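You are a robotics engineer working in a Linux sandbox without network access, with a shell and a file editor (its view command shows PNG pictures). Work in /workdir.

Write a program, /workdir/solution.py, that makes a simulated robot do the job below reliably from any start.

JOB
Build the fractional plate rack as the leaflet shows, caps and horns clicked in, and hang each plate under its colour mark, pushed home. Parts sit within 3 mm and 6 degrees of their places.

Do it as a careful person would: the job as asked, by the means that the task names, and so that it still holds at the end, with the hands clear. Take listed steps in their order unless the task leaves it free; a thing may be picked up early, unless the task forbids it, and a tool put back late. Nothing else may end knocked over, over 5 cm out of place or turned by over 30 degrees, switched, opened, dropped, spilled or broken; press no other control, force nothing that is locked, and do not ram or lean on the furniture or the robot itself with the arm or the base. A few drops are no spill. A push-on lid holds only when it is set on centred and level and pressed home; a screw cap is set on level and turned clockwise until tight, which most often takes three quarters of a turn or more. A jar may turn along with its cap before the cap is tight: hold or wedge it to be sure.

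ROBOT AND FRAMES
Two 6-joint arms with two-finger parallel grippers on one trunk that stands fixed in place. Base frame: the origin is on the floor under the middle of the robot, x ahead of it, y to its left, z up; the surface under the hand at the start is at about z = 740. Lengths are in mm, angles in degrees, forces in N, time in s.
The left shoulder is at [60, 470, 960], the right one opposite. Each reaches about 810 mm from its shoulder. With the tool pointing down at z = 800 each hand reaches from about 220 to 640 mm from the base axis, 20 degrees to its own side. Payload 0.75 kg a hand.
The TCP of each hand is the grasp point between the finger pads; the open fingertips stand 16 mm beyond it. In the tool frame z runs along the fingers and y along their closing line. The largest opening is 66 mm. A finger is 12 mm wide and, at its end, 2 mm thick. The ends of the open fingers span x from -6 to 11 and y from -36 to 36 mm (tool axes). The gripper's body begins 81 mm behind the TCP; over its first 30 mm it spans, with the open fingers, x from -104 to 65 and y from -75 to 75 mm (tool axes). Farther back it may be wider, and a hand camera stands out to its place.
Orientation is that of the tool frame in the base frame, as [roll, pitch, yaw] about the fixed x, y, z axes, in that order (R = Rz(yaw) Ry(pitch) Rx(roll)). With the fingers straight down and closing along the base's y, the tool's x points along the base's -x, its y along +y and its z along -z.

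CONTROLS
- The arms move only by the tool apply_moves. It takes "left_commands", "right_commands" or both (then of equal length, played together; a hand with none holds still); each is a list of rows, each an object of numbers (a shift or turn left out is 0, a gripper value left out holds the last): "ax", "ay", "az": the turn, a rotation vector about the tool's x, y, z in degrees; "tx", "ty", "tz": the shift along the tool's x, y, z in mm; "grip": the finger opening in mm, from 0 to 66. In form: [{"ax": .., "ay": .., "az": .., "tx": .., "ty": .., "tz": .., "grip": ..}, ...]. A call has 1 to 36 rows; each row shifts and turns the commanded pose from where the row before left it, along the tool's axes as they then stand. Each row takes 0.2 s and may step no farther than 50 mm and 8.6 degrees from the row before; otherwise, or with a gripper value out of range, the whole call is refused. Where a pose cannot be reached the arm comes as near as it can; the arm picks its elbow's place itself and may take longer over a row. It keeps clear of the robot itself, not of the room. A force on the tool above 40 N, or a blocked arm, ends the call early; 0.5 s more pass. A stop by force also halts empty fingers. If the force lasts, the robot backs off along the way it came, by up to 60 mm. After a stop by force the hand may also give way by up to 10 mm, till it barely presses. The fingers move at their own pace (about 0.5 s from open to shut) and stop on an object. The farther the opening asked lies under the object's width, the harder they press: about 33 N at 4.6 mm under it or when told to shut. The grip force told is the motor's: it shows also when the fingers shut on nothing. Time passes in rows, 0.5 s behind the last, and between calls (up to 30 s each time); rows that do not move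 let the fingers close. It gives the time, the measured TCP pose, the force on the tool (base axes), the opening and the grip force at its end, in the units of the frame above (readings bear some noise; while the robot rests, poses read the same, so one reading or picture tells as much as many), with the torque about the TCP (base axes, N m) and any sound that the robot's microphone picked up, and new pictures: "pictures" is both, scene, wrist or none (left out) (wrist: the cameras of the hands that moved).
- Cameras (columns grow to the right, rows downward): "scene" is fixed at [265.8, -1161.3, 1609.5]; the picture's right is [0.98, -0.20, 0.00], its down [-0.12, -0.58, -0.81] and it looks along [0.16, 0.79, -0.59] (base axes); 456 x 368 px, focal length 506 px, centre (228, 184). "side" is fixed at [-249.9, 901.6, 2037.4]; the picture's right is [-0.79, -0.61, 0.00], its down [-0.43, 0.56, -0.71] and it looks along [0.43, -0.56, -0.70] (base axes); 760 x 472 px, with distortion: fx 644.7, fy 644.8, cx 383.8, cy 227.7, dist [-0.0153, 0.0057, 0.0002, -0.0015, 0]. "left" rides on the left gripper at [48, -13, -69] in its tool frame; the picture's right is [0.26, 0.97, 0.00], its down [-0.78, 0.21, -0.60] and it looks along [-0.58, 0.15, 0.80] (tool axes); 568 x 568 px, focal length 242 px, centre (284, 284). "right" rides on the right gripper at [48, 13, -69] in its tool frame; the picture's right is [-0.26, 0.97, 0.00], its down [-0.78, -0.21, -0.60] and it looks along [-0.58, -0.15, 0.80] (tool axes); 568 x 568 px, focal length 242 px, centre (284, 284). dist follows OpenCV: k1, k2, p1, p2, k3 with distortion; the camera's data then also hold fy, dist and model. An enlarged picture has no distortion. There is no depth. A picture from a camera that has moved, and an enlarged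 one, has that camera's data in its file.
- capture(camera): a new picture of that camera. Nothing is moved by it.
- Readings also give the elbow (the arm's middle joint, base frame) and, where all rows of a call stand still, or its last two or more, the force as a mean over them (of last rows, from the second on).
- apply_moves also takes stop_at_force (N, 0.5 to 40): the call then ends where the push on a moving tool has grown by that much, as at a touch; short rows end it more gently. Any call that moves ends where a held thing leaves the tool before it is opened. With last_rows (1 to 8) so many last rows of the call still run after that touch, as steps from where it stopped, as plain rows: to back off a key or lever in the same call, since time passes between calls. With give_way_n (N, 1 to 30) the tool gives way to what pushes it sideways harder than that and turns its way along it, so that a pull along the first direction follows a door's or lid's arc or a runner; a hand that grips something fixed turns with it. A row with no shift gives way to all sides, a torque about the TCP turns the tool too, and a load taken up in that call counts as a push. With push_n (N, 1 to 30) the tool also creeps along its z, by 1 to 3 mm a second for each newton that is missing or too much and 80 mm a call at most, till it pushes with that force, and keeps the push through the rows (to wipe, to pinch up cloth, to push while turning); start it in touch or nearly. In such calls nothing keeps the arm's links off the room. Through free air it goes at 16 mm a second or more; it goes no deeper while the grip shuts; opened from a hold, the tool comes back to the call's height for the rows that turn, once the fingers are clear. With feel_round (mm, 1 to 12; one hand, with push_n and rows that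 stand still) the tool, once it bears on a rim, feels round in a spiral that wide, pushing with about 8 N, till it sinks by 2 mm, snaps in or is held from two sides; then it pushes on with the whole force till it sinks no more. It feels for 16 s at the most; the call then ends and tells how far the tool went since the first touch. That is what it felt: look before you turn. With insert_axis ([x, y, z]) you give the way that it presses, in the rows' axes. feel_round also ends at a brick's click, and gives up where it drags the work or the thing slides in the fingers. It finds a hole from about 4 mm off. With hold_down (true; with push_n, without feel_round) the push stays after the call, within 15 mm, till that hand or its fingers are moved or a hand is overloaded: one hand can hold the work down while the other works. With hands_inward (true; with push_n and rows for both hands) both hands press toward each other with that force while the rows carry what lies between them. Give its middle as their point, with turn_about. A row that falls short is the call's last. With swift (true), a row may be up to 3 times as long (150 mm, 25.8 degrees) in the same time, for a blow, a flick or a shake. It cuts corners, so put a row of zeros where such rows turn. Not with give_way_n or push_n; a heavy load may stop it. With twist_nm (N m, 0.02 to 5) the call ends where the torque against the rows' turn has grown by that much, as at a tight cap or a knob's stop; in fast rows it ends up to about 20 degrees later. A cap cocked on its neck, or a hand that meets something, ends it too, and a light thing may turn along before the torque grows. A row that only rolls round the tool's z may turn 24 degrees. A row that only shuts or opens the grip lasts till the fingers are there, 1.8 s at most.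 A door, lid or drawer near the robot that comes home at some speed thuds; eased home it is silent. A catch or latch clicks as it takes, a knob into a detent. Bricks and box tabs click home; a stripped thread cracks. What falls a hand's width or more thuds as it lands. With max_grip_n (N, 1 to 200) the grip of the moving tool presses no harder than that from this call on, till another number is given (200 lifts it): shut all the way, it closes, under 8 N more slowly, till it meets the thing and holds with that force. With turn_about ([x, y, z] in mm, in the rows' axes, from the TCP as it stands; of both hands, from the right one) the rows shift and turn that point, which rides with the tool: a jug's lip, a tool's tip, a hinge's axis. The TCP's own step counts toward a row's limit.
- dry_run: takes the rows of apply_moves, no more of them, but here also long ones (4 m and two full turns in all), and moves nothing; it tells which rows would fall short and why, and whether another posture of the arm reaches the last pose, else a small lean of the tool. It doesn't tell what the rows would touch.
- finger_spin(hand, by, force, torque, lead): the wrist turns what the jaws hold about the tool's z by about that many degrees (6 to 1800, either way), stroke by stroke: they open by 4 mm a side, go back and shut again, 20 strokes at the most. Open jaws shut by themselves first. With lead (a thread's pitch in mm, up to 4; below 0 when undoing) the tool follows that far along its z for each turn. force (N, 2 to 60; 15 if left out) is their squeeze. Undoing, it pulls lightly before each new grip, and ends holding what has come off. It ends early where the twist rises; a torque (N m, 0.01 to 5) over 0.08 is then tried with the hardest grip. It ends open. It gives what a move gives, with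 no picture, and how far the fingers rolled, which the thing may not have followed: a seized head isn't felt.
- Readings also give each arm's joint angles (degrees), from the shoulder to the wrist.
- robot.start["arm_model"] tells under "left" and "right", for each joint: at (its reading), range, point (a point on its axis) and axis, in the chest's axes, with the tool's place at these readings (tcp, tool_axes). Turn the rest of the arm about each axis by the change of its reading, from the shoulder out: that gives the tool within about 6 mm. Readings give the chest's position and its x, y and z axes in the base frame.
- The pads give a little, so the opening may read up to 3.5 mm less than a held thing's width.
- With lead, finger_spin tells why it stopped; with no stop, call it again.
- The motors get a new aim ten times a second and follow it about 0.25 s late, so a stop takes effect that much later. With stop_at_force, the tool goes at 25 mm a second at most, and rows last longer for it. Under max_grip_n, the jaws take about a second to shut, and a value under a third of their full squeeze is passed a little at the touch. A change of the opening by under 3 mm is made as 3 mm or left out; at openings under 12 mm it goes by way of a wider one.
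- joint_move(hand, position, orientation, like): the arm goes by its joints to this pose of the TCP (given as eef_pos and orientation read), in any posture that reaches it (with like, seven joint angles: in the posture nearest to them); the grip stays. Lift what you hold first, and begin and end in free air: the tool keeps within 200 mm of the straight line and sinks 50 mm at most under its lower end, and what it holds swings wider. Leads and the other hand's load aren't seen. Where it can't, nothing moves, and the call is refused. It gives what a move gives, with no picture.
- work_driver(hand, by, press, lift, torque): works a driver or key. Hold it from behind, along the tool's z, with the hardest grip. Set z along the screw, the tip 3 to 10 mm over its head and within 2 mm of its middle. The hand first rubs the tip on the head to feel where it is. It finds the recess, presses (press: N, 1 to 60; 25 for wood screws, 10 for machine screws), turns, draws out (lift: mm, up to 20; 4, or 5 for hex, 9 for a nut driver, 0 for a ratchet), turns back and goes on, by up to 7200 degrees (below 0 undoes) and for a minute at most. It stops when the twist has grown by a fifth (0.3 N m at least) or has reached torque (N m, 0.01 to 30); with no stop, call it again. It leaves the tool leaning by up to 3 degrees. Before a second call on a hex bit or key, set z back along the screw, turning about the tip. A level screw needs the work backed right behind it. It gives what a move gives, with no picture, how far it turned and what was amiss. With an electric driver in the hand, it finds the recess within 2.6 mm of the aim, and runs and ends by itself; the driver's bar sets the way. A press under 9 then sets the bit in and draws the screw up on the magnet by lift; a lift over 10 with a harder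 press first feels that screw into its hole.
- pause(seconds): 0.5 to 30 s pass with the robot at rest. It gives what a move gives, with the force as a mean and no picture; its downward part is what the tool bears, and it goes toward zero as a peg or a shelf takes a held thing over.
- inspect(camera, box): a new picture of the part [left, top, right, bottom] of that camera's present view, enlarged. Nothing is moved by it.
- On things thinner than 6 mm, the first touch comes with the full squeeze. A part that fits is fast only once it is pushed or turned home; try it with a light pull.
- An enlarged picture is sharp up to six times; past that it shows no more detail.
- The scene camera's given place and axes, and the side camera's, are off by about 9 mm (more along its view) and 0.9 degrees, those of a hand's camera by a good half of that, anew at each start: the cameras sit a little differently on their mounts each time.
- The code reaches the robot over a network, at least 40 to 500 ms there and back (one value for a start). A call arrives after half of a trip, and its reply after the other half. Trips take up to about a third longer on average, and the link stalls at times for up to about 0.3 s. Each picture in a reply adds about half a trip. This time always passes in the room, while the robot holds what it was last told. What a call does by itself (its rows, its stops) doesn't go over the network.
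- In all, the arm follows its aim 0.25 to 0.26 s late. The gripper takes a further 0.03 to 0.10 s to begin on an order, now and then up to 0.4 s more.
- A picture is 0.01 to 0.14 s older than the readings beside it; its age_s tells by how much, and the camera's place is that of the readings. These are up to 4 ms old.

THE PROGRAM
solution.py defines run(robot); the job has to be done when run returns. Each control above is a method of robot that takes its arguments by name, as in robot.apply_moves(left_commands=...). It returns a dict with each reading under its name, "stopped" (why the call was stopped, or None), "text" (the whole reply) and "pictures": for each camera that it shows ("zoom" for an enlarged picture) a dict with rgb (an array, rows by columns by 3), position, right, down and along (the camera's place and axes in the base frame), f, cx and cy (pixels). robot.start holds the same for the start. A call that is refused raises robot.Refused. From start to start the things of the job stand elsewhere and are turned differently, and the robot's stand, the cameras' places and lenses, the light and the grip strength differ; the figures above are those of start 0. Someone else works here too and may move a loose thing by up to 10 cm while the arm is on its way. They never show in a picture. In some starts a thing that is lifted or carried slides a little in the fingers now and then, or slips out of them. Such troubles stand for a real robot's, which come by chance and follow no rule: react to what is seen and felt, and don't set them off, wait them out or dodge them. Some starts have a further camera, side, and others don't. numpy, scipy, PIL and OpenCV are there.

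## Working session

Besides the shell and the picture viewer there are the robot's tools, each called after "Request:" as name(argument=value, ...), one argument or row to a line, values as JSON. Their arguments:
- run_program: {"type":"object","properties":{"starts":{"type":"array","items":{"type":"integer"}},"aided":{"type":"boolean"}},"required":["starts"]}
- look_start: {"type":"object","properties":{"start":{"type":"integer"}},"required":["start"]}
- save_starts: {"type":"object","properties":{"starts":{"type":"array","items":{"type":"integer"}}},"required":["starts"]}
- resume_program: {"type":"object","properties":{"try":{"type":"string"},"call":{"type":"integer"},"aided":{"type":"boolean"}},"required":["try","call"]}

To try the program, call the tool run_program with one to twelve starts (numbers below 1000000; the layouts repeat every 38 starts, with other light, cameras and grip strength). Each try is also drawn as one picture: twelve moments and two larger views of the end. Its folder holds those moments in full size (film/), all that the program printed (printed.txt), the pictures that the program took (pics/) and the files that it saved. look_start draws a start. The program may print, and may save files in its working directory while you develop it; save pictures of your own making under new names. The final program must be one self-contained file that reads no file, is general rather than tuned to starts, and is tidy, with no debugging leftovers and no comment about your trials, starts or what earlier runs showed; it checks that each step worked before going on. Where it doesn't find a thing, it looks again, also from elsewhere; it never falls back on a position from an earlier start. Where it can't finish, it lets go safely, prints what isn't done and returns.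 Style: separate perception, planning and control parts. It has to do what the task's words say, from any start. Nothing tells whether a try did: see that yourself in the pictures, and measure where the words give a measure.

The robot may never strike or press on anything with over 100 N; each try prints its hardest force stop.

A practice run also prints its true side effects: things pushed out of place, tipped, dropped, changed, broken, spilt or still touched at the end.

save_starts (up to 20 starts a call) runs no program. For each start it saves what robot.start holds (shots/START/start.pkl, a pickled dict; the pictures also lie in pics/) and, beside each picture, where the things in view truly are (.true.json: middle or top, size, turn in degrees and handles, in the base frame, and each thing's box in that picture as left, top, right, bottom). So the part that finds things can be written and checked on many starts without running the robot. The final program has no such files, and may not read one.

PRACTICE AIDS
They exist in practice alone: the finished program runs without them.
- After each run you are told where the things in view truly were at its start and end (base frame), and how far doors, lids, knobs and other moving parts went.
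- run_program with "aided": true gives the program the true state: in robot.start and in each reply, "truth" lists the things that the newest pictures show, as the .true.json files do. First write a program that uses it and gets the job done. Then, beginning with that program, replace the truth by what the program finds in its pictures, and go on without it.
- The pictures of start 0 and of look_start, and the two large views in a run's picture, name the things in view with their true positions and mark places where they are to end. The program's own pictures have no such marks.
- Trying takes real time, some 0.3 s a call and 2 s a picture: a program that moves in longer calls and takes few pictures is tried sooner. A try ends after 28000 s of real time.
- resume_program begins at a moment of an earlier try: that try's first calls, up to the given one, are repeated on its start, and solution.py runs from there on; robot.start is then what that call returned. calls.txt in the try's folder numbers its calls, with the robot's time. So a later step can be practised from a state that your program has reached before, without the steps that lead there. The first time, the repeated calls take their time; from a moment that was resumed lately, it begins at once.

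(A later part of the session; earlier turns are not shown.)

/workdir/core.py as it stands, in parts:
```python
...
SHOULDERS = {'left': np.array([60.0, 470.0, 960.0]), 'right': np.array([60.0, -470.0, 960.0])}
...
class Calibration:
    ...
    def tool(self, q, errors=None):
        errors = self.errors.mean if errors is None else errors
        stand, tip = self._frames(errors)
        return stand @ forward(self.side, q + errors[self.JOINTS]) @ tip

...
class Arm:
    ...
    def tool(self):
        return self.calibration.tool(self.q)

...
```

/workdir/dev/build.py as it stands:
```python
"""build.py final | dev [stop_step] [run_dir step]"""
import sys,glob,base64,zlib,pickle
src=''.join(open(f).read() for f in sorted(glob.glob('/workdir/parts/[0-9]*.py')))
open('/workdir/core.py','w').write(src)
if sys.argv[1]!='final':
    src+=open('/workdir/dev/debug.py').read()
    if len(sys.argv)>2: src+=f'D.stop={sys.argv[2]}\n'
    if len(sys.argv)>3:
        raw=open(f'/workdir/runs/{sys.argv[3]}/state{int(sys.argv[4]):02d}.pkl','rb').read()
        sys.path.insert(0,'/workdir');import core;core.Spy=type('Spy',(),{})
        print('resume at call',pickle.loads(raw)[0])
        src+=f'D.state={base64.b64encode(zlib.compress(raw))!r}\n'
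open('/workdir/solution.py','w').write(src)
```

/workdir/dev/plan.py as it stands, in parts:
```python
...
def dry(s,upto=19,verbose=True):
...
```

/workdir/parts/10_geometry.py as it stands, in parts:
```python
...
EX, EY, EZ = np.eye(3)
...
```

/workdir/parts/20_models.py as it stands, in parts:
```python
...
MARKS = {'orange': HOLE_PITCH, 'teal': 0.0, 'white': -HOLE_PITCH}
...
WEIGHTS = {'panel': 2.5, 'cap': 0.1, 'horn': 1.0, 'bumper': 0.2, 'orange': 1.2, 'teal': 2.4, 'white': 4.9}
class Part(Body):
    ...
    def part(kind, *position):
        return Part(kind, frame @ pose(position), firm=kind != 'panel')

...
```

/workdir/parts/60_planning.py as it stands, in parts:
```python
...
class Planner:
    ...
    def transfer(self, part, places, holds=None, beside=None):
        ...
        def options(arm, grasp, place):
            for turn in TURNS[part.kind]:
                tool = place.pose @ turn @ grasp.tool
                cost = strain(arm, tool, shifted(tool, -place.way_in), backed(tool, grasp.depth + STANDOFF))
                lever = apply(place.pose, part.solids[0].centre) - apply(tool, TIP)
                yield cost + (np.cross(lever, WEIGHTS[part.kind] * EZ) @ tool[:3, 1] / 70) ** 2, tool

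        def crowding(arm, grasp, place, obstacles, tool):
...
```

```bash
    def handover(self, giver, taker, place):
        """A posture in which one arm can offer its load, and how the other takes it from there to a Place."""
        part, toward = giver.held, np.sign(SHOULDERS[taker.side][1])
        holds = [(taker, grasp) for grasp in GRASPS[part.kind]]
        offers = []
        for lean, spin in product((25, 55), range(0, 360, 45)):
            along = leaning((EX, toward * lean), (EZ, -toward * 25))
            tool = pointing([370, -toward * 30, TABLE_Z + 200], along, rot(along * spin * DEG) @ EX)
            offers.append((strain(giver, tool), tool))

        def taking(tool):
            meeting = Place(tool @ giver.hold, np.zeros(3), APPROACH_PLAY)
            return self.transfer(part, [meeting, place], holds, (giver, giver.calibration.joints(tool)))

        tool = cheapest(offers, lambda tool: taking(tool).cost)[1]
        return (None, NO_TRANSFER) if tool is None else (giver.calibration.joints(tool), taking(tool))

    def stopover(self, arm, place):
        """A Place on the table where an arm can put its load, so that it can be taken anew to another Place."""
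        part = arm.held
        spots = [(x / 100 + abs(y) / 50, on_table(x, y, 0) @ rest) for x in (300, 340) for y in (-60, 0, 60)
                 for rest in resting_poses(part.kind)]

        def cost(where):
            return (self.placing(arm, Place(where, -LIFTS[part.kind] * EZ)).cost if fits(where) else np.inf)

        def fits(where):
            return Obstacles(self.scene.bodies(part)).room(shifted(where, 25 * EZ), (SKINS[part.kind], 20 + 0 * SKINS[part.kind][:, 0])) == 1

        options = [(first + cost(where), where) for first, where in spots]
        where = cheapest(options, lambda where: self.transfer(part, [place_of(Part(part.kind, where)), place]).cost)[1]
        return None if where is None else Place(where, -LIFTS[part.kind] * EZ)

    def press(self, body, spots, way_in, straightness, busy=None):
        """The arm and the tool's pose to press with shut fingertips on the best of some (cost, point) spots.

        A `busy` arm stays where it is.
        """
        direction, arms = unit(way_in), [arm for arm in self.arms.values() if arm is not busy]
        obstacles, pressed = Obstacles(self.scene.bodies(body) + ([busy.hand] if busy else [])), Obstacles([body])
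        options = []
        for lean, roll, spin in product(range(0, 81, 10), range(-60, 61, 15), range(0, 360, 45)):
            along = leaning((EY, -lean), (EX, roll))
            off_line = np.arccos(np.clip(along @ direction, -1, 1)) / DEG
            if off_line < 62:
                shape = pointing(np.zeros(3), along, rot(along * spin * DEG) @ np.cross(along, EX + 1e-3 * EZ))
                shape = shifted(shape, -(apply(shape, FINGER[:4]) @ direction).max() * direction)
                for (cost, point), arm in product(spots, arms):
                    tool = shifted(shape, point)
                    cost += strain(arm, tool, shifted(tool, -way_in)) + (off_line / straightness) ** 2
                    options.append((cost, (arm, tool)))

        def crowding(option):
            arm, tool = option
            tools, cloud = [shifted(tool, -share * way_in) for share in (0.05, 0.5, 1)], hand_cloud(arm, 0)
            cost = closeness(arm, tools, busy, busy.q) if busy else 0
            return cost if cost == np.inf else (cost + obstacles.crowding(tools, cloud)
                                                + pressed.crowding([shifted(tool, -3 * direction)], cloud))

        return cheapest(options, crowding)

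'''+s[j:]
s=s.replace('''    def crowding(self, stations):
        """The cost of the tightest of some (tool, cloud) stations."""
        share = 1.0
        for tool, cloud in stations:
''','''    def crowding(self, tools, cloud):
        """The cost of the tightest of some poses of a cloud."""
        share = 1.0
        for tool in tools:
''')
s=s.replace('''    def route(self, arm, goal, opening):
        """The corners of a free joint path to a posture: straight there, or by way of a raised arm."""
        obstacles = Obstacles(self.scene.bodies(arm.held))
''','''    def route(self, arm, goal, opening, busy=None):
        """The corners of a free joint path to a posture: straight there, or by way of a raised arm."""
        obstacles = Obstacles(self.scene.bodies(arm.held) + ([busy.hand] if busy else []))
''')
s=s.replace('''            share = 1.0
            for tool in map(arm.calibration.tool, sampled(corners)):
''','''            share = min(arms_gap(arm, sampled(corners), busy, busy.q, bare=True) / 25, 1.0) if busy else 1.0
            for tool in map(arm.calibration.tool, sampled(corners)):
''')
open(f,'w').write(s)
EOF
cat > parts/70_handling.py <<'EOF'


# ======================================================================================
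# Handling: the two arms at work, guided by the cameras
# ======================================================================================

class Missing(Trouble):
    """A part is not where it was thought to be."""


class Worker:
    """Picks parts up, passes them on, lines them up, puts them down and presses them."""

    HOLD_DOWN = 18.0

    def __init__(self, robot):
        self.link = Link(robot)
        self.arms = {side: Arm(self.link, side) for side in SHOULDERS}
        self.sight = Sight(self.link, self.arms)
        self.scene = self.planner = None

    def other(self, arm):
        return next(other for other in self.arms.values() if other is not arm)

    def holder(self, part):
        return next((arm for arm in self.arms.values() if arm.held is part), None)

    @staticmethod
    def rest_posture(arm, y=450.0):
        return backward(arm.side, pointing([330, y * np.sign(SHOULDERS[arm.side][1]), 1010], leaning((EY, -10)), EY))

    def survey(self):
        """Finds the kit, first from one pair of lookouts and then from others."""
        for y in (260.0, 450.0, 160.0):
            for arm in self.arms.values():
                arm.follow([arm.q, self.rest_posture(arm, y)], grip=66)
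                if arm.eye is arm.mount:
                    self.sight.find_eye(arm)
            views = self.sight.find_kit()
            if views:
                self.scene, self.planner = self.sight.scene, Planner(self.sight.scene, self.arms)
                return views
        raise Trouble('the kit is nowhere to be seen')

    def travel(self, arm, goal, grip=None, onward=()):
        """Goes to a posture by a free route; an empty other hand makes way for that and for the onward poses."""
        other = self.other(arm)
        corners = self.planner.route(arm, goal, max(arm.opening, grip or 0), other if other.held else None)
        postures = [q for q in (*sampled(corners, 8 * DEG), *map(arm.calibration.joints, onward)) if q is not None]
        if not other.held and arms_gap(arm, postures, other, other.q) < Planner.ARMS_GAP:
            other.follow(self.planner.route(other, self.rest_posture(other), other.opening))
        arm.follow(corners, grip=grip)

    def travel_to(self, arm, tool, grip=None, onward=()):
        goal = arm.calibration.joints(tool)
        if goal is None:
            raise Trouble(f'the {arm.side} arm cannot reach there')
        self.travel(arm, goal, grip, onward)

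    def watch(self, arm, part, where, onward=()):
        """Has the other hand's camera watch a part in some pose; gives that camera's name, or None if it cannot."""
        other, skin = self.other(arm), SKINS[part.kind]
        postures = [q for q in (arm.q, *map(arm.calibration.joints, onward)) if q is not None]
        goal = self.planner.lookout(other, apply(where, skin[::len(skin) // 25]), arm, postures,
                                    (330, 390) if part.kind == 'panel' else (240, 300, 360))
        if goal is None:
            return None
        if abs(goal - other.q).max() > DEG or other.opening < 60:
            other.follow(self.planner.route(other, goal, 66, arm), grip=66)
        return other.side

    def views_of(self, part, arm, watcher):
        """A part as the hand's own camera sees it, and enlarged as the watching one does."""
        views = [self.sight.look(arm.side)]
        if watcher:
            size = 2 * part.solids[0].radius + 90
            views.append(self.sight.look(watcher, cube(apply(part.pose, part.solids[0].centre), size)))
        return views

    def grasp(self, part, plan):
        """Closes a hand on a part, looking at it afresh from two distances before the fingers go round it."""
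        arm, grasp, tool = plan.arm, plan.grasp, plan.tools[0]
        relative, part.firm = inverse(part.pose) @ tool, False
        self.travel_to(arm, backed(tool, grasp.depth + STANDOFF), min(grasp.width + APPROACH_PLAY, 66), [tool])
        for shift, turn, back in ((4, 5, grasp.depth + 2), (1.5, 2, 0)):
            prior = spread([shift, shift, shift if self.holder(part) else 1],
                           [1, 2, turn / 3 if part.kind == 'panel' else turn])
            if not self.sight.measure(part, [self.sight.look(arm.side)], prior):
                raise Missing(f'the {part.kind} is no longer where it was')
            part.pose = most_alike(part.kind, part.pose, tool @ inverse(relative))
            arm.settle(backed(part.pose @ relative, back), tool[:3, 2], 1.6 if back == 0 else 2.5)
        arm.grip(0)
        if not grasp.width - 4.5 < arm.opening < grasp.width + 2.5:
            raise Missing(f'the fingers did not close on the {part.kind}')
        arm.take(part, grasp)

    def pick_up(self, part, plan):
        self.grasp(part, plan)
        plan.arm.line(shifted(plan.arm.tool, part.way_out))

    def measure_load(self, arm, watcher):
        """Finds how the part lies in the hand."""
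        part = arm.held
        views = self.views_of(part, arm, watcher)
        for scale in (1, 3):
            if self.sight.measure(part, views, scale ** 2 * spread([2.5, 1.5, 2.5], [2.5, 5, 2], arm.tool[:3, :3]),
                                  apply(arm.tool, TIP)):
                arm.hold = inverse(arm.tool) @ part.pose
                return
        raise Trouble(f'the {part.kind} is not to be seen in the hand')

    @staticmethod
    def tool_for(arm, goal):
        """The pose of the tool that puts its load at a goal."""
        return most_alike(arm.held.kind, goal, arm.held.pose) @ inverse(arm.hold)

    def line_up(self, arm, watcher, goal, direction, points, tolerance):
        """Brings some points of the load, by sight and along a direction, to where they lie in a goal pose."""
        for _ in range(3):
            self.measure_load(arm, watcher)
            tool, in_hand = self.tool_for(arm, goal), apply(arm.hold, points)
            if arm.miss(tool, direction, in_hand) < 10:
                break
            arm.line(shifted(tool, -arm.RUN_UP * direction))
        arm.settle(tool, direction, tolerance, in_hand)

    def carry(self, plan, place):
        """Carries the load to where its way in begins; gives the camera that watches there."""
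        arm, tool = plan.arm, plan.tools[-1]
        self.travel_to(arm, shifted(tool, -place.way_in), onward=[tool])
        return self.watch(arm, arm.held, shifted(place.pose, -place.way_in / 2), [tool])

    def let_go(self, arm):
        arm.release(min(arm.grasp.width + RELEASE_PLAY, 66))
        arm.line(backed(arm.tool, arm.grasp.depth + STANDOFF))

    def hand_over(self, giver, place):
        """Passes the load to the other hand, so that that one can bring it to a Place."""
        part, taker = giver.held, self.other(giver)
        offer, plan = self.planner.handover(giver, taker, place)
        if offer is None:
            raise Trouble(f'the {part.kind} cannot be passed to the other hand')
        self.travel(giver, offer)
        self.measure_load(giver, None)
        offered = giver.calibration.tool(offer) @ giver.hold
        self.grasp(part, plan._replace(tools=[part.pose @ inverse(offered) @ plan.tools[0]]))
        self.let_go(giver)

    def put_down(self, arm, place):
        """Sets the load on the table."""
        part = arm.held
        watcher = self.carry(self.planner.placing(arm, place), place)
        self.line_up(arm, watcher, shifted(place.pose, 8 * EZ), -EZ, np.zeros((1, 3)), 3)
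        arm.line(self.tool_for(arm, place.pose), pace=0.2, touching=True)
        self.let_go(arm)
        part.pose, part.way_out = most_alike(part.kind, place.pose, part.pose), -place.way_in

    def _touch(self, plan, way_in):
        """Brings shut fingertips along their way in to where a plan has them press; gives where they came from."""
        (arm, tool), direction = plan, unit(way_in)
        start = shifted(tool, -way_in)
        self.travel_to(arm, shifted(start, -15 * direction), 0, [tool])
        self.sight.look(arm.side)
        arm.settle(start, direction, 1.5)
        arm.line(shifted(tool, direction), pace=0.25, touching=True)
        return shifted(start, -15 * direction)

    def press(self, part, point, way_in, forces):
        """Pushes a part with shut fingertips till they reach a point, and then with some forces; gives the arm."""
        plan = self.planner.press(part, [(0, point)], way_in, 600 / forces[-1] ** 0.8)[1]
        if plan is None:
            raise Trouble(f'neither hand can press the {part.kind}')
        arm, start = plan[0], self._touch(plan, way_in)
        arm.push(apply(arm.tool, TIP), unit(way_in), forces)
        arm.line(start)
        return arm

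    @contextmanager
    def holding_down(self, busy, spots):
        """Has the other hand press down meanwhile, on the best of some spots given for each of some bodies."""
        plan = min((self.planner.press(body, each, -15 * EZ, 70, busy) for body, each in spots.items()),
                   key=lambda pair: pair[0])[1]
        if plan is None:
            yield
            return
        arm, start = plan[0], self._touch(plan, -15 * EZ)
        held = arm.exert(TIP, np.zeros(3), -self.HOLD_DOWN * EZ)
        try:
            yield
        finally:
            arm.exert(TIP, -self.HOLD_DOWN * held * EZ, np.zeros(3))
            arm.line(start)
EOF
cat > parts/80_job.py <<'EOF'


# ======================================================================================
# The job: the leaflet's steps
# ======================================================================================

CLICK_FORCES, NUDGE = (10, 15, 20, 24, 28), (6,)


class Caught(Trouble):
    """A part has not gone in, but is still in the hand."""


class Step:
    """One part to be brought to its seat.  The subclasses say where that is and how the part goes in."""

    kind, clicks = None, False
    NEAR, TILT = 1.8, 4 * DEG

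    def __init__(self, worker, name):
        self.worker, self.name, self.part = worker, name, None
        self.inserted = self.clicked = False

    @property
    def frame(self):
        return self.worker.scene.base.pose

    def direction(self, axis):
        return self.frame[:3, :3] @ axis

    def offset(self):
        """How far the part lies from its seat, along the rack's axes, and by how much it is turned."""
        way = difference(self.part.pose, most_alike(self.kind, self.seat, self.part.pose))
        return way[:3] @ self.frame[:3, :3], np.linalg.norm(way[3:])

    def fetch(self):
        """Gets a fitting part into a hand that can put it in; gives the plan for that."""
        worker, planner = self.worker, self.worker.planner
        while True:
            arm = self.part and worker.holder(self.part)
            if not arm:
                free = [part for part in worker.scene.parts if part.kind == self.kind and not part.built]
                for onward in ([self.place], []):
                    plan, self.part = min(((planner.transfer(part, [place_of(part), *onward]), part) for part in free),
                                          key=lambda pair: pair[0].cost)
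                    if plan.arm:
                        break
                else:
                    raise Trouble(f'the {self.kind} is out of reach')
                worker.pick_up(self.part, plan)
                continue
            plan = planner.placing(arm, self.place)
            if plan.arm:
                return plan
            if self.kind in RINGS:
                worker.hand_over(arm, self.place)
            else:
                stopover = planner.stopover(arm, self.place)
                if stopover is None:
                    raise Trouble(f'the {self.kind} cannot be brought to its place')
                worker.put_down(arm, stopover)

    def attempt(self):
        """Goes on with the step from where it stands; true if the part is then seen in its seat."""
        worker = self.worker
        if self.inserted:
            arm = self.press()
            watcher = worker.watch(arm, self.part, self.seat)
        else:
            plan = self.fetch()
            arm, watcher = plan.arm, worker.carry(plan, self.place)
            worker.link.has_heard('snap')
            try:
                self.insert(arm, watcher)
            except Caught:
                self.back_out(arm)
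                raise
            worker.let_go(arm)
            self.inserted = True
            if self.kind in RINGS:
                return False
            watcher = worker.watch(arm, self.part, self.seat)
        self.clicked |= worker.link.has_heard('snap')
        return self.check(arm, watcher)

    def back_out(self, arm):
        place = self.place
        out = -unit(place.way_in)
        arm.line(shifted(arm.tool, out * (np.linalg.norm(place.way_in) - (self.part.position - place.pose[:3, 3]) @ out)))
        self.worker.sight.follow_rack()

    def check(self, arm, watcher):
        part, seat = self.part, most_alike(self.kind, self.seat, self.part.pose)
        part.pose = seat
        if not self.worker.sight.measure(part, self.worker.views_of(part, arm, watcher), spread(3, 3)):
            raise Missing(f'the {self.kind} is not to be seen in its place')
        shift, turn = self.offset()
        if np.linalg.norm(shift) < self.NEAR and turn < self.TILT and self.clicked >= self.clicks:
            part.pose, part.built, part.firm = seat, True, True
        return part.built

    def feel_in(self, arm, inward, depth, across):
        """Leads the held part into a fit of some depth; where it bears on the rim, sways it across till it sinks."""
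        seated = self.worker.tool_for(arm, self.seat)
        sways = [[0 * EX]] + [[self.direction(s * wide * axis) for s in (-1, 1, 0)] for wide in (2, 3.5) for axis in across]
        for sway in sways:
            arm.line(*(shifted(seated, aside) for aside in sway), pace=0.1, touching=True)
            if (seated[:3, 3] - arm.tool[:3, 3]) @ inward < depth - 4:
                return
        raise Caught(f'the {self.kind} has caught on its way in')


class PanelStep(Step):
    """The panel slides down between the posts."""

    kind = 'panel'
    CORNERS = np.array([(0, s * PANEL_HALF, 0) for s in SIDES])
    NEAR = 2.5

    @property
    def seat(self):
        return self.frame @ pose([0, 0, BASE_TOP])

    @property
    def place(self):
        return Place(self.seat, -(POST_TOP - BASE_TOP + 16) * EZ)

    def insert(self, arm, watcher):
        """One corner goes in first and finds its post's web, which leaves all the play for the other."""
        end = np.sign(SHOULDERS[arm.side][1])

        def slanted(first, second, gap):
            tilt = rot(EX * end * (first - second) / (2 * PANEL_HALF))
            return self.frame @ pose([0, end * (1 - gap), POST_TOP + (first + second) / 2], tilt)

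        def go(*poses):
            arm.line(*(self.worker.tool_for(arm, goal) for goal in poses), pace=0.2, touching=True)

        self.worker.line_up(arm, watcher, slanted(5, 20, 4), -EZ, self.CORNERS, 1.3)
        go(slanted(-6, 9, 4), slanted(-6, 9, -0.5))
        go(slanted(-7, 3, -0.5))
        go(slanted(-12, -6, -0.5), slanted(-22, -22, 0.5))
        self.worker.measure_load(arm, watcher)
        if apply(arm.held.pose, self.CORNERS)[:, 2].max() > TABLE_Z + POST_TOP - 8:
            raise Caught('the panel has caught on a post')
        go(shifted(self.seat, -2 * EZ))

    def press(self):
        return self.worker.press(self.part, apply(self.seat, PANEL_HEIGHT * EZ), -(self.offset()[0][2] + 15) * EZ, NUDGE)


class CapStep(Step):
    """A cap goes astride a post and clicks."""

    kind, clicks = 'cap', True
    FEET = np.array([(s * 12.5, 0, CAP_TOP - CAP_HEIGHT) for s in SIDES])

    def __init__(self, worker, name, y):
        super().__init__(worker, name)
        self.y = y

    @property
    def seat(self):
        return self.frame @ pose([0, self.y, POST_TOP + 1])

    @property
    def place(self):
        return Place(self.seat, -28 * EZ)

    def insert(self, arm, watcher):
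        self.worker.line_up(arm, watcher, shifted(self.seat, 15 * EZ), -EZ, self.FEET, 1.0)
        self.feel_in(arm, -EZ, CAP_HEIGHT - CAP_TOP, [EX])
        arm.push(arm.held.position, -EZ, CLICK_FORCES[:-1])

    def press(self):
        return self.worker.press(self.part, apply(self.seat, CAP_TOP * EZ), -20 * EZ, CLICK_FORCES)


class HornStep(Step):
    """A horn's peg goes into a hole of the panel and clicks, while the other hand keeps the rack from sliding."""

    kind, clicks = 'horn', True
    ENDS = np.array([(-HORN_LENGTH / 4, 0, 0), (HORN_LENGTH / 2 + PEG_LENGTH, 0, 0)])

    def __init__(self, worker, name, mark):
        super().__init__(worker, name)
        self.y = MARKS[mark]

    @property
    def seat(self):
        return self.frame @ pose([PANEL_FACE - HORN_LENGTH / 2, self.y, BASE_TOP + HOLE_HEIGHT])

    @property
    def place(self):
        return Place(self.seat, self.direction((PEG_LENGTH + 16) * EX))

    def spots(self):
        """Where the rack can be held down; the nearer to the end that is pushed, the better."""
        def spot(point):
            return abs(point[1] - 1.6 * self.y) / 40, apply(self.frame, point)

        scene = self.worker.scene
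        tops = {cap: apply(inverse(self.frame) @ cap.pose, CAP_TOP * EZ) for cap in scene.rack() if cap.kind == 'cap'}
        return {scene.base: [spot([-68, y, BASE_TOP]) for y in range(-60, 181, 30)],
                **{cap: [spot(top)] for cap, top in tops.items()}}

    def insert(self, arm, watcher):
        inward = self.direction(EX)
        self.worker.line_up(arm, watcher, shifted(self.seat, -(PEG_LENGTH + 4) * inward), inward, self.ENDS, 1.2)
        with self.worker.holding_down(arm, self.spots()):
            self.feel_in(arm, inward, PEG_LENGTH, [EY, EZ])
            arm.push(arm.held.position, unit(inward - 0.15 * EZ), CLICK_FORCES)
        if 'snap' not in self.worker.link.sounds:
            raise Caught('the horn has not clicked in')
        self.worker.sight.follow_rack()

    def press(self):
        return self.worker.press(self.part, apply(self.seat, -HORN_LENGTH / 2 * EX), self.direction(22 * EX), NUDGE)


class RingStep(Step):
    """A bumper or a plate is hung on a horn, in front of what hangs there, and pushed home."""

    def __init__(self, worker, name, kind, mark, stack):
        super().__init__(worker, name)
        self.kind, self.y, self.stack, self.thickness = kind, MARKS[mark], stack, RINGS[kind][1]

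    def on_horn(self, ahead, above):
        """The pose some way in front of the stack and above the horn's axis."""
        return self.frame @ pose([PANEL_FACE - self.stack - ahead, self.y, BASE_TOP + HOLE_HEIGHT + above])

    @property
    def seat(self):
        return self.on_horn(self.thickness / 2, HORN_RADIUS - BORE)

    @property
    def place(self):
        free = HORN_LENGTH - self.stack
        gap = min(18, free - self.thickness - 7)
        return Place(self.on_horn(gap + self.thickness / 2, 0), self.direction((free - gap + 12) * EX))

    def insert(self, arm, watcher):
        place = self.place
        self.worker.line_up(arm, watcher, shifted(place.pose, -place.way_in + self.direction(5 * EX)),
                            self.direction(EX), np.zeros((1, 3)), 1.5)
        arm.line(self.worker.tool_for(arm, place.pose), pace=0.25, touching=True)
        if np.linalg.norm(arm.held.position - place.pose[:3, 3]) > 5:
            raise Caught(f'the {self.kind} has caught on the horn')
        arm.line(self.worker.tool_for(arm, shifted(place.pose, -2 * EZ)), pace=0.25, touching=True)

    def press(self):
        way_in = self.direction((10 - self.offset()[0][0]) * EX)
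        self.part.pose = most_alike(self.kind, self.seat, self.part.pose)
        return self.worker.press(self.part, self.on_horn(self.thickness, 31)[:3, 3], way_in, NUDGE)


class Job:
    """The leaflet's steps in their order."""

    TRIES = 6

    def __init__(self, worker):
        self.worker = worker
        self.steps = [PanelStep(worker, 'the panel')]
        self.steps += [CapStep(worker, f'the {side} cap', y) for side, y in (('left', POST_Y), ('right', -POST_Y))]
        self.steps += [HornStep(worker, f'the horn under the {mark} mark', mark) for mark in reversed(MARKS)]
        self.steps += [RingStep(worker, f'the bumper under the {mark} mark', 'bumper', mark, 0) for mark in MARKS]
        for mark, count in (('orange', 4), ('teal', 4), ('white', 2)):
            self.steps += [RingStep(worker, f'{mark} plate {k + 1}', mark, mark,
                                    RINGS['bumper'][1] + k * RINGS[mark][1]) for k in range(count)]

    def prepare(self):
        worker = self.worker
        views = worker.survey()
        panel = worker.scene.parts[0]
        guesses = [panel.at(shifted(panel.pose, [x, 0, z])) for x, z in [(0, 0)] + [(x, -6) for x in range(-50, 70, 20)]]
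        worker.scene.parts.remove(panel)
        fit = max((worker.sight.fit(guess, list(views.values()), spread([8, 10, 1], [0.3, 0.5, 4])) for guess in guesses),
                  key=lambda fit: fit.score)
        panel.pose = fit.pose
        worker.scene.parts.append(panel)
        for _ in range(2):
            worker.sight.search('cap', views)

    def do(self, step):
        for _ in range(self.TRIES):
            try:
                if step.attempt():
                    return
            except Caught as trouble:
                print(f'{step.name}: {trouble}')
        raise Trouble(f'{step.name} could not be put in')


def run(robot):
    job = Job(Worker(robot))
    job.prepare()
    for step in job.steps:
        job.do(step)
EOF
python3 - <<'EOF'
def sub(f,a,b,n=1):
    s=open(f).read();assert a in s,(f,a);open(f,'w').write(s.replace(a,b) if n==0 else s.replace(a,b,n))
f='/workdir/dev/debug.py'
sub(f,"return inverse(D.worker.scene.frame)@p","return inverse(D.worker.scene.fixtures[1].pose)@p")
sub(f,"D.worker.scene.frame[1,3]","D.worker.scene.fixtures[1].pose[1,3]")
sub(f,"(s.scene.frame[:3,3],rotvec(s.scene.frame)/DEG)","(s.scene.base.pose[:3,3],rotvec(s.scene.base.pose)/DEG)")
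sub(f,"def a_bear(s,r,b,name,view):","def a_bear(s,r,b,name,view,*a):")
sub(f,'''def a_plan(s,t,b,part,*a):
    if t.arm: log(f' plan {part.kind} {t.cost:.1f} {t.arm.side} w{t.grasp.width}',*[f'q{(t.arm.calibration.joints(T)/DEG).round().astype(int)} z{T[:3,2]}' for T in(t.pick,t.place)])
    else: log(' plan',part.kind,'none')
wrap(Planner,'transfer',a_plan)
wrap(Planner,'press',lambda s,r,b,*a:log(' press plan',r and (r[0].side,r[1][:3,2],r[1][:3,0])))
''','''def show_plan(what,t):
    if t.arm: log(f' {what} {t.cost:.1f} {t.arm.side} w{t.grasp.width}',*[f'q{(t.arm.calibration.joints(T)/DEG).round().astype(int)} z{T[:3,2]}' for T in t.tools])
    else: log(what,'none')
wrap(Worker,'grasp',None,lambda s,part,plan:show_plan('grasp '+part.kind,plan))
wrap(Worker,'carry',None,lambda s,plan,place:show_plan('carry',plan))
wrap(Worker,'_touch',None,lambda s,r,w:log(' touch plan',r[0].side,apply(kit(r[1]),TIP),r[1][:3,2],r[1][:3,0],'q',(r[0].calibration.joints(r[1])/DEG).round().astype(int)))
def a_rack(s,r,b):
    P=kit(s.scene.base.pose);log(f' rack q{D.fit.quality:.2f}/{D.fit.support:.0f} d{dd(D.fit.twist)} at',P[:3,3],rotvec(P)/DEG,'' if r else 'BAD');shot(D.fit,'rack')
wrap(Sight,'follow_rack',a_rack)
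''')
sub(f,"wrap(Rack,'do'","wrap(Job,'do'")
sub(f,"w.sight.robot=spy\n        for a in w.arms.values(): a.robot=spy\n","w.link.robot=spy\n")
sub(f,"    pickle.dump((D.calls,k,s),","    s.worker.link.start=None\n    for a in s.worker.arms.values(): a.reply=None\n    pickle.dump((D.calls,k,s),")
sub(f,"    Refused=Exception\n","    class Refused(Exception): pass\n")
EOF
cat > dev/plan.py <<'EOF'
from g import *
from y0 import Y0
import time,json,glob
class R: pass
def setup(s):
    r=R();r.start=pickle.load(open(f'/workdir/shots/{s}/start.pkl','rb'));w=Worker(r)
    sc=Scene(pose([490,Y0[s],740]));T={}
    for f in glob.glob(f'/workdir/shots/{s}/**/*.true.json',recursive=True):
        j=json.load(open(f))
        for t in (j if isinstance(j,list) else j.get('things',j)): T[(t['name'],tuple(round(x) for x in t['centre']))]=t
    for t in T.values():
        if 'cap' in t['name']: sc.parts.append(Part('cap',on_table(*t['centre'][:2],t['yaw']*DEG,11)))
        if 'panel' in t['name'] and t['tilt']==90: sc.parts[0].pose=on_table(*t['centre'][:2],(t['yaw']+90)*DEG,t['centre'][2]-790)
    w.scene=w.sight.scene=sc;w.planner=Planner(sc,w.arms)
    for a in w.arms.values(): a.q=w.rest_posture(a)
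    return w
def qs(arm,T): return ','.join(str(int(round(v))) for v in arm.calibration.joints(T)[2:]/DEG)+'z'+','.join(f'{v:.1f}' for v in T[:3,2])
def show(t):
    if t.arm is None: return 'NONE'
    return f'{t.cost:.1f} {t.arm.side[0]} w{t.grasp.width:.0f} '+' '.join(qs(t.arm,T) for T in t.tools)
def hold(part,t):
    a=t.arm;a.q=a.calibration.joints(t.tools[0]);a.opening=t.grasp.width;a.take(part,t.grasp);return a
def dry(s,upto=19,verbose=True):
    w=setup(s);pl=w.planner;job=Job(w);out=[]
    for k,st in enumerate(job.steps[:upto]):
        t0=time.time();free=[p for p in w.scene.parts if p.kind==st.kind and not p.built]
        t,part=min(((pl.transfer(p,[place_of(p),st.place]),p) for p in free),key=lambda x:x[0].cost);txt=show(t)
        if not t.arm:
            t,part=min(((pl.transfer(p,[place_of(p)]),p) for p in free),key=lambda x:x[0].cost);txt='pick '+show(t)
            if t.arm:
                a=hold(part,t)
                if st.kind in RINGS:
                    q,t=pl.handover(a,w.other(a),st.place);txt+=' HANDOVER '+(qs(a,a.calibration.tool(q)) if q is not None else '')+' > '+show(t)
                else:
                    p=pl.stopover(a,st.place);t=NO_TRANSFER
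                    if p: txt+=f' STOPOVER {p.pose[:2,3]} '+show(pl.placing(a,p));part.pose=p.pose;t=pl.transfer(part,[place_of(part),st.place])
                    txt+=' > '+show(t)
                a.held=None
        st.part=part
        if t.arm and st.kind=='horn':
            a=t.arm;a.opening=47;a.q=a.calibration.joints(shifted(t.tools[-1],[-15,0,0]));part.pose=shifted(st.seat,[-15,0,0])
            c,p=min((pl.press(b,e,-15*EZ,70,a) for b,e in st.spots().items()),key=lambda x:x[0])
            txt+=' BRACE '+(f'{c:.1f} {(apply(p[1],TIP)-w.scene.base.position).round()} {qs(*p)} gap{arms_gap(p[0],[p[0].calibration.joints(p[1])],a,a.q,True):.0f}' if p else 'NONE')
        part.pose=st.seat;part.built=True
        if st.kind in RINGS and (st.stack<9 or st.kind=='white'):
            c,p=pl.press(part,[(0,st.on_horn(st.thickness,31)[:3,3])],28*EX,600/6**.8);txt+=' PRESS '+(f'{c:.1f} {p[0].side[0]} {qs(*p)}' if p else 'NONE')
        if verbose or 'NONE' in txt or 'OVER' in txt: print(' ',s,k,st.kind,txt,f'{time.time()-t0:.0f}s',flush=True)
if __name__=='__main__':
    for s in sys.argv[1:]: print('start',s,Y0[int(s)]);dry(int(s))
EOF
./py dev/build.py dev 7 && (./py dev/plan.py 0 3 > /tmp/a.txt 2>&1 & ./py dev/plan.py 2 10 > /tmp/b.txt 2>&1; wait; cat /tmp/a.txt /tmp/b.txt | grep -v ' 1[0124-6] [ot]')
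```

```text
start 0 -120
  0 0 panel 2.1 r w12 49,28,61,-74z0.1,0.5,-0.9 86,34,44,-79z0.1,0.5,-0.9 0s
  0 1 cap 4.4 r w30 131,110,29,29z0.4,0.5,-0.8 49,37,54,115z0.0,0.6,-0.8 0s
  0 2 cap 0.7 r w30 59,8,46,-22z0.3,0.2,-0.9 94,23,57,-88z0.0,0.3,-0.9 0s
  0 3 horn 3.1 r w47 93,-9,31,21z0.3,0.0,-0.9 107,-21,34,52z0.3,0.0,-0.9 BRACE 5.9 [-68.  30.  15.] 56,-14,36,-3z0.2,-0.5,-0.9 gap49 2s
  0 4 horn 3.0 r w47 103,-61,27,60z0.5,-0.3,-0.8 68,-43,74,65z0.5,-0.4,-0.7 BRACE 4.6 [  0. 167. 120.] 64,-29,57,21z0.0,-0.5,-0.9 gap51 2s
  0 5 horn 3.0 r w47 94,24,33,-28z0.3,0.2,-0.9 65,-13,49,61z0.3,0.2,-0.9 BRACE 2.0 [  0. 167. 119.] 75,-52,49,-1z0.0,-0.7,-0.7 gap36 2s
  0 6 bumper 0.9 r w8 113,23,55,54z0.0,0.3,-0.9 52,16,64,-51z0.0,0.3,-0.9 PRESS 0.3 l 68,25,41,16z0.5,-0.2,-0.8 1s
  0 7 bumper 0.2 r w8 105,23,58,58z0.0,0.3,-0.9 74,9,62,-56z0.0,0.2,-1.0 PRESS 0.3 r 89,-33,43,25z0.5,0.0,-0.9 0s
  0 8 bumper 0.2 r w8 96,22,61,61z0.0,0.3,-0.9 80,-9,72,-52z-0.0,-0.2,-1.0 PRESS 0.4 r 102,-43,47,23z0.5,-0.2,-0.8 0s
  0 9 orange 0.4 l w4 81,0,63,46z0.0,-0.0,-1.0 63,-27,53,60z0.0,-0.5,-0.9 PRESS 0.3 l 69,25,41,16z0.5,-0.2,-0.8 1s
  0 13 teal 3.1 l w6 81,-9,58,57z0.0,-0.2,-1.0 33,-31,56,53z0.0,-0.6,-0.8 PRESS 0.3 r 90,-34,43,26z0.5,0.0,-0.9 1s
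  0 17 white pick 0.1 l w10 85,0,63,64z0.0,0.0,-1.0 HANDOVER 85,-7,50,38z0.2,-0.4,-0.9 > 4.4 r w10 106,108,55,34z-0.0,1.0,-0.2 71,-22,88,-44z-0.0,-0.5,-0.9 PRESS 0.4 r 104,-44,47,25z0.5,-0.2,-0.8 1s
  0 18 white pick 0.5 l w10 68,-20,61,69z0.0,-0.3,-0.9 HANDOVER 85,-7,50,38z0.2,-0.4,-0.9 > 5.2 r w10 104,97,44,46z0.0,0.9,-0.4 79,-16,79,-46z-0.0,-0.3,-0.9 PRESS 0.4 r 106,-44,47,26z0.5,-0.2,-0.8 1s
start 3 -70
  3 0 panel 4.3 r w12 38,26,64,-68z0.1,0.5,-0.9 80,31,45,-73z0.1,0.5,-0.9 0s
  3 1 cap 7.5 r w30 80,-34,87,148z0.2,-0.7,-0.6 37,46,51,-67z0.0,0.8,-0.6 0s
  3 2 cap 0.1 r w30 140,7,34,16z-0.2,-0.0,-1.0 73,-9,76,-55z-0.0,-0.2,-1.0 0s
  3 3 horn 2.9 r w47 88,-12,34,29z0.3,0.0,-0.9 98,-21,39,56z0.3,0.0,-0.9 BRACE 6.0 [-68.  30.  15.] 73,-21,29,7z0.2,-0.5,-0.9 gap49 2s
  3 4 horn 2.6 r w47 99,-57,32,61z0.5,-0.3,-0.8 71,-36,58,71z0.5,-0.2,-0.9 BRACE 4.2 [  0. 167. 119.] 73,-6,53,8z0.2,-0.3,-1.0 gap61 2s
  3 5 horn 3.1 r w47 95,39,36,-35z0.3,0.3,-0.9 59,-7,42,61z0.3,0.3,-0.9 BRACE 1.2 [  0. 167. 119.] 84,-55,51,6z0.0,-0.7,-0.7 gap54 2s
  3 6 bumper 1.6 r w8 116,-25,52,-60z-0.0,-0.3,-0.9 52,25,56,124z0.0,0.5,-0.9 PRESS 0.3 l 68,30,54,21z0.5,0.0,-0.9 1s
  3 7 bumper 0.2 r w8 107,-24,56,-61z-0.0,-0.3,-0.9 62,8,68,-51z0.0,0.2,-1.0 PRESS 0.3 r 76,-31,50,25z0.5,0.0,-0.9 0s
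  3 8 bumper 0.2 r w8 98,-23,59,-64z-0.0,-0.3,-0.9 78,0,67,-54z0.0,0.0,-1.0 PRESS 0.4 r 101,-36,36,24z0.5,0.0,-0.9 0s
  3 9 orange 0.1 l w4 93,0,58,52z0.0,0.0,-1.0 68,-18,58,57z0.0,-0.3,-0.9 PRESS 0.3 l 69,30,54,20z0.5,0.0,-0.9 1s
  3 13 teal 0.8 l w6 90,-10,55,63z0.0,-0.2,-1.0 57,-38,48,65z0.0,-0.6,-0.8 PRESS 0.3 r 78,-32,50,26z0.5,0.0,-0.9 1s
  3 17 white pick 0.1 l w10 91,0,60,69z0.0,0.0,-1.0 HANDOVER 85,-7,50,38z0.2,-0.4,-0.9 > 4.5 r w10 106,108,55,34z-0.0,1.0,-0.2 103,54,48,73z0.0,0.6,-0.8 PRESS 0.4 r 103,-36,36,26z0.5,0.0,-0.9 1s
  3 18 white pick 0.3 l w10 71,-10,65,67z0.0,-0.2,-1.0 HANDOVER 85,-7,50,38z0.2,-0.4,-0.9 > 4.9 r w10 105,97,45,45z0.0,0.9,-0.4 77,-8,74,-47z-0.0,-0.2,-1.0 PRESS 0.4 r 105,-37,36,28z0.5,0.0,-0.9 1s
start 2 -20
  2 0 panel 10.2 r w12 37,37,59,-73z0.1,0.6,-0.8 80,47,41,-85z0.1,0.6,-0.8 0s
  2 1 cap pick 0.2 r w30 113,15,41,69z-0.1,0.1,-1.0 STOPOVER [300.   0.] 0.2 r w30 69,-11,63,-77z0.2,-0.1,-1.0 > 0.1 l w30 80,8,47,-40z0.2,-0.1,-1.0 70,-9,66,59z0.0,-0.2,-1.0 1s
  2 2 cap 0.3 r w30 92,0,50,97z0.0,0.0,-1.0 70,0,72,-56z0.0,0.0,-1.0 0s
  2 3 horn 2.9 r w47 97,-46,27,57z0.5,-0.2,-0.9 72,-44,72,66z0.5,-0.4,-0.7 BRACE 7.9 [-68. 120.  13.] 95,-7,30,-84z0.2,-0.3,-1.0 gap77 3s
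  2 4 horn 2.9 r w47 83,-14,37,35z0.3,0.0,-0.9 69,-13,47,61z0.3,0.2,-0.9 BRACE 4.2 [  0. 167. 119.] 72,7,64,-42z0.2,0.0,-1.0 gap56 3s
  2 5 horn 3.4 r w47 99,40,31,-31z0.3,0.3,-0.9 55,-1,35,61z0.3,0.5,-0.8 BRACE 0.7 [  0. 167. 119.] 83,-33,54,-9z0.0,-0.5,-0.9 gap58 2s
  2 6 bumper 5.0 r w8 112,-22,56,-54z-0.0,-0.3,-0.9 32,22,64,131z0.0,0.5,-0.9 PRESS 0.3 l 82,32,47,20z0.5,0.0,-0.9 1s
  2 7 bumper 0.7 r w8 106,-12,53,-66z-0.0,-0.2,-1.0 57,16,63,-53z0.0,0.3,-0.9 PRESS 0.3 l 64,24,44,17z0.5,-0.2,-0.8 0s
  2 8 bumper 0.1 r w8 94,-21,62,-60z-0.0,-0.3,-0.9 67,0,72,-50z0.0,0.0,-1.0 PRESS 0.3 r 92,-34,42,25z0.5,0.0,-0.9 0s
  2 9 orange 0.1 l w4 101,0,55,57z0.0,0.0,-1.0 70,-8,64,53z0.0,-0.2,-1.0 PRESS 0.3 l 83,33,47,19z0.5,0.0,-0.9 1s
  2 13 teal 0.5 l w6 92,0,59,59z0.0,0.0,-1.0 63,-27,52,60z0.0,-0.5,-0.9 PRESS 0.3 l 65,25,43,16z0.5,-0.2,-0.8 1s
  2 17 white 5.2 l w10 89,20,69,58z0.0,0.3,-0.9 29,-30,57,-128z-0.0,-0.6,-0.8 PRESS 0.3 r 93,-35,42,27z0.5,0.0,-0.9 0s
  2 18 white 4.5 l w10 72,0,69,64z0.0,0.0,-1.0 38,-32,53,54z0.0,-0.6,-0.8 PRESS 0.4 r 95,-35,41,29z0.5,0.0,-0.9 0s
start 10 30
  10 0 panel 8.1 l w12 35,-37,60,72z0.1,-0.6,-0.8 79,-47,41,84z0.1,-0.6,-0.8 0s
  10 1 cap pick 0.0 r w30 117,0,37,-9z0.0,0.0,-1.0 STOPOVER [300.   0.] 0.0 r w30 69,0,61,-27z0.0,0.0,-1.0 > 0.0 l w30 69,0,61,27z0.0,0.0,-1.0 72,0,71,57z0.0,0.0,-1.0 1s
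  10 2 cap 0.3 r w30 104,15,41,-85z-0.0,0.2,-1.0 68,9,67,-58z0.0,0.2,-1.0 0s
  10 3 horn 2.4 r w47 92,-43,32,59z0.5,-0.2,-0.9 66,-39,68,67z0.5,-0.3,-0.8 BRACE 7.7 [-68.  30.  15.] 104,-99,26,-87z0.2,-0.7,-0.7 gap56 3s
  10 4 horn 2.9 r w47 80,-1,33,29z0.3,0.2,-0.9 64,-7,40,60z0.3,0.3,-0.9 BRACE 3.8 [-68.  60.  15.] 109,-101,28,-82z0.2,-0.7,-0.7 gap59 3s
  10 5 horn pick 3.2 r w47 96,55,35,-39z0.3,0.5,-0.8 > NONE 1s
  10 6 bumper pick 0.1 r w8 111,-12,53,-59z-0.0,-0.2,-1.0 HANDOVER 85,7,50,-38z0.2,0.4,-0.9 > 1.4 l w8 106,-99,46,-42z0.0,-0.9,-0.4 67,0,72,50z0.0,-0.0,-1.0 PRESS 0.3 l 94,34,41,20z0.5,0.0,-0.9 2s
  10 7 bumper 1.3 r w8 103,-11,56,-63z-0.0,-0.2,-1.0 57,26,55,122z0.0,0.5,-0.9 PRESS 0.3 l 79,26,36,16z0.5,-0.2,-0.8 0s
  10 8 bumper 0.1 r w8 93,-11,60,-64z-0.0,-0.2,-1.0 65,8,66,-52z0.0,0.2,-1.0 PRESS 0.3 r 80,-32,48,25z0.5,0.0,-0.9 0s
  10 9 orange 0.1 l w4 102,10,59,52z0.0,0.2,-1.0 71,0,70,50z0.0,0.0,-1.0 PRESS 0.3 l 94,35,41,19z0.5,0.0,-0.9 1s
  10 13 teal 0.3 l w6 99,0,56,65z0.0,0.0,-1.0 65,-17,59,55z0.0,-0.3,-0.9 PRESS 0.3 r 62,-25,45,29z0.5,0.2,-0.8 1s
  10 17 white 1.6 l w10 86,-23,58,89z0.0,-0.3,-0.9 53,-36,49,62z0.0,-0.6,-0.8 PRESS 0.3 r 82,-32,48,27z0.5,0.0,-0.9 0s
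  10 18 white 1.8 l w10 94,21,65,62z0.0,0.3,-0.9 58,-38,46,-115z-0.0,-0.6,-0.8 PRESS 0.3 r 84,-33,48,28z0.5,0.0,-0.9 0s
```

```bash
cd /workdir && python3 - <<'EOF'
def sub(f,a,b,n=1):
    s=open(f).read();assert a in s,(f,a);open(f,'w').write(s.replace(a,b) if n==0 else s.replace(a,b,n))
sub('parts/80_job.py',"for mark in reversed(MARKS)]","\n                       for mark in ('white', 'orange', 'teal')]")
sub('parts/80_job.py',"mark', mark) \n","mark', mark)\n")
sub('parts/60_planning.py','''                yield cost + (np.cross(lever, WEIGHTS[part.kind] * EZ) @ tool[:3, 1] / 70) ** 2, tool
''','''                pivoting = np.cross(lever, WEIGHTS[part.kind] * EZ) @ tool[:3, 1]
                outward = max(tool[1, 2] * np.sign(SHOULDERS[arm.side][1]), 0)
                yield cost + (pivoting / 70) ** 2 + (outward / 0.3) ** 2, tool
''')
EOF
./py dev/build.py dev 19 && cat > /tmp/p.py <<'EOF'
from plan import *
for s in sys.argv[1:]: dry(int(s),6)
EOF
(./py /tmp/p.py 0 3 > /tmp/a.txt 2>&1 & ./py /tmp/p.py 2 10 > /tmp/b.txt 2>&1; wait; cat /tmp/a.txt /tmp/b.txt | grep -v 'cap\|panel')
```

```text
  0 3 horn 3.1 r w47 93,-9,31,21z0.3,0.0,-0.9 107,-21,34,52z0.3,0.0,-0.9 BRACE 5.9 [-68.  30.  15.] 56,-14,36,-3z0.2,-0.5,-0.9 gap49 2s
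  0 4 horn 3.0 r w47 94,24,33,-28z0.3,0.2,-0.9 65,-13,49,61z0.3,0.2,-0.9 BRACE 2.0 [  0. 167. 119.] 75,-52,49,-1z0.0,-0.7,-0.7 gap36 2s
  0 5 horn 3.1 r w47 96,39,34,-32z0.3,0.3,-0.9 86,-20,46,59z0.3,0.0,-0.9 BRACE 4.3 [  0. 167. 120.] 71,6,46,-52z0.3,-0.2,-0.9 gap61 2s
  3 3 horn 2.9 r w47 88,-12,34,29z0.3,0.0,-0.9 98,-21,39,56z0.3,0.0,-0.9 BRACE 6.0 [-68.  30.  15.] 73,-21,29,7z0.2,-0.5,-0.9 gap49 2s
  3 4 horn 3.1 r w47 95,39,36,-35z0.3,0.3,-0.9 59,-7,42,61z0.3,0.3,-0.9 BRACE 1.2 [  0. 167. 119.] 84,-55,51,6z0.0,-0.7,-0.7 gap54 2s
  3 5 horn 3.1 r w47 95,-7,29,16z0.3,0.0,-0.9 82,-13,40,58z0.3,0.2,-0.9 BRACE 4.2 [  0. 167. 119.] 73,-6,53,8z0.2,-0.3,-1.0 gap76 2s
  2 3 horn 2.9 r w47 83,-14,37,35z0.3,0.0,-0.9 88,-20,45,59z0.3,0.0,-0.9 BRACE 6.5 [-68.  60.  13.] 81,-3,37,86z0.2,-0.3,-1.0 gap51 2s
  2 4 horn 3.3 r w47 93,-11,31,25z0.3,0.0,-0.9 55,-1,35,61z0.3,0.5,-0.8 BRACE 0.7 [  0. 167. 119.] 83,-33,54,-9z0.0,-0.5,-0.9 gap58 2s
  2 5 horn 3.1 r w47 96,39,32,-30z0.3,0.3,-0.9 69,-13,47,61z0.3,0.2,-0.9 BRACE 4.2 [  0. 167. 119.] 72,7,64,-42z0.2,0.0,-1.0 gap56 2s
  10 3 horn 2.7 r w47 92,-43,32,59z0.5,-0.2,-0.9 84,-35,44,76z0.5,0.0,-0.9 BRACE 6.3 [-68.  60.  14.] 92,-6,32,3z0.2,-0.3,-1.0 gap49 2s
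  10 4 horn 4.2 r w47 83,-1,32,30z0.3,0.2,-0.9 45,6,30,60z0.3,0.6,-0.7 BRACE 0.4 [  0. 167. 118.] 81,-15,61,-20z0.0,-0.3,-1.0 gap57 2s
  10 5 horn 3.2 r w47 96,55,35,-39z0.3,0.5,-0.8 64,-7,40,60z0.3,0.3,-0.9 BRACE 4.2 [  0. 167. 118.] 71,0,72,12z0.0,0.0,-1.0 gap72 2s
```

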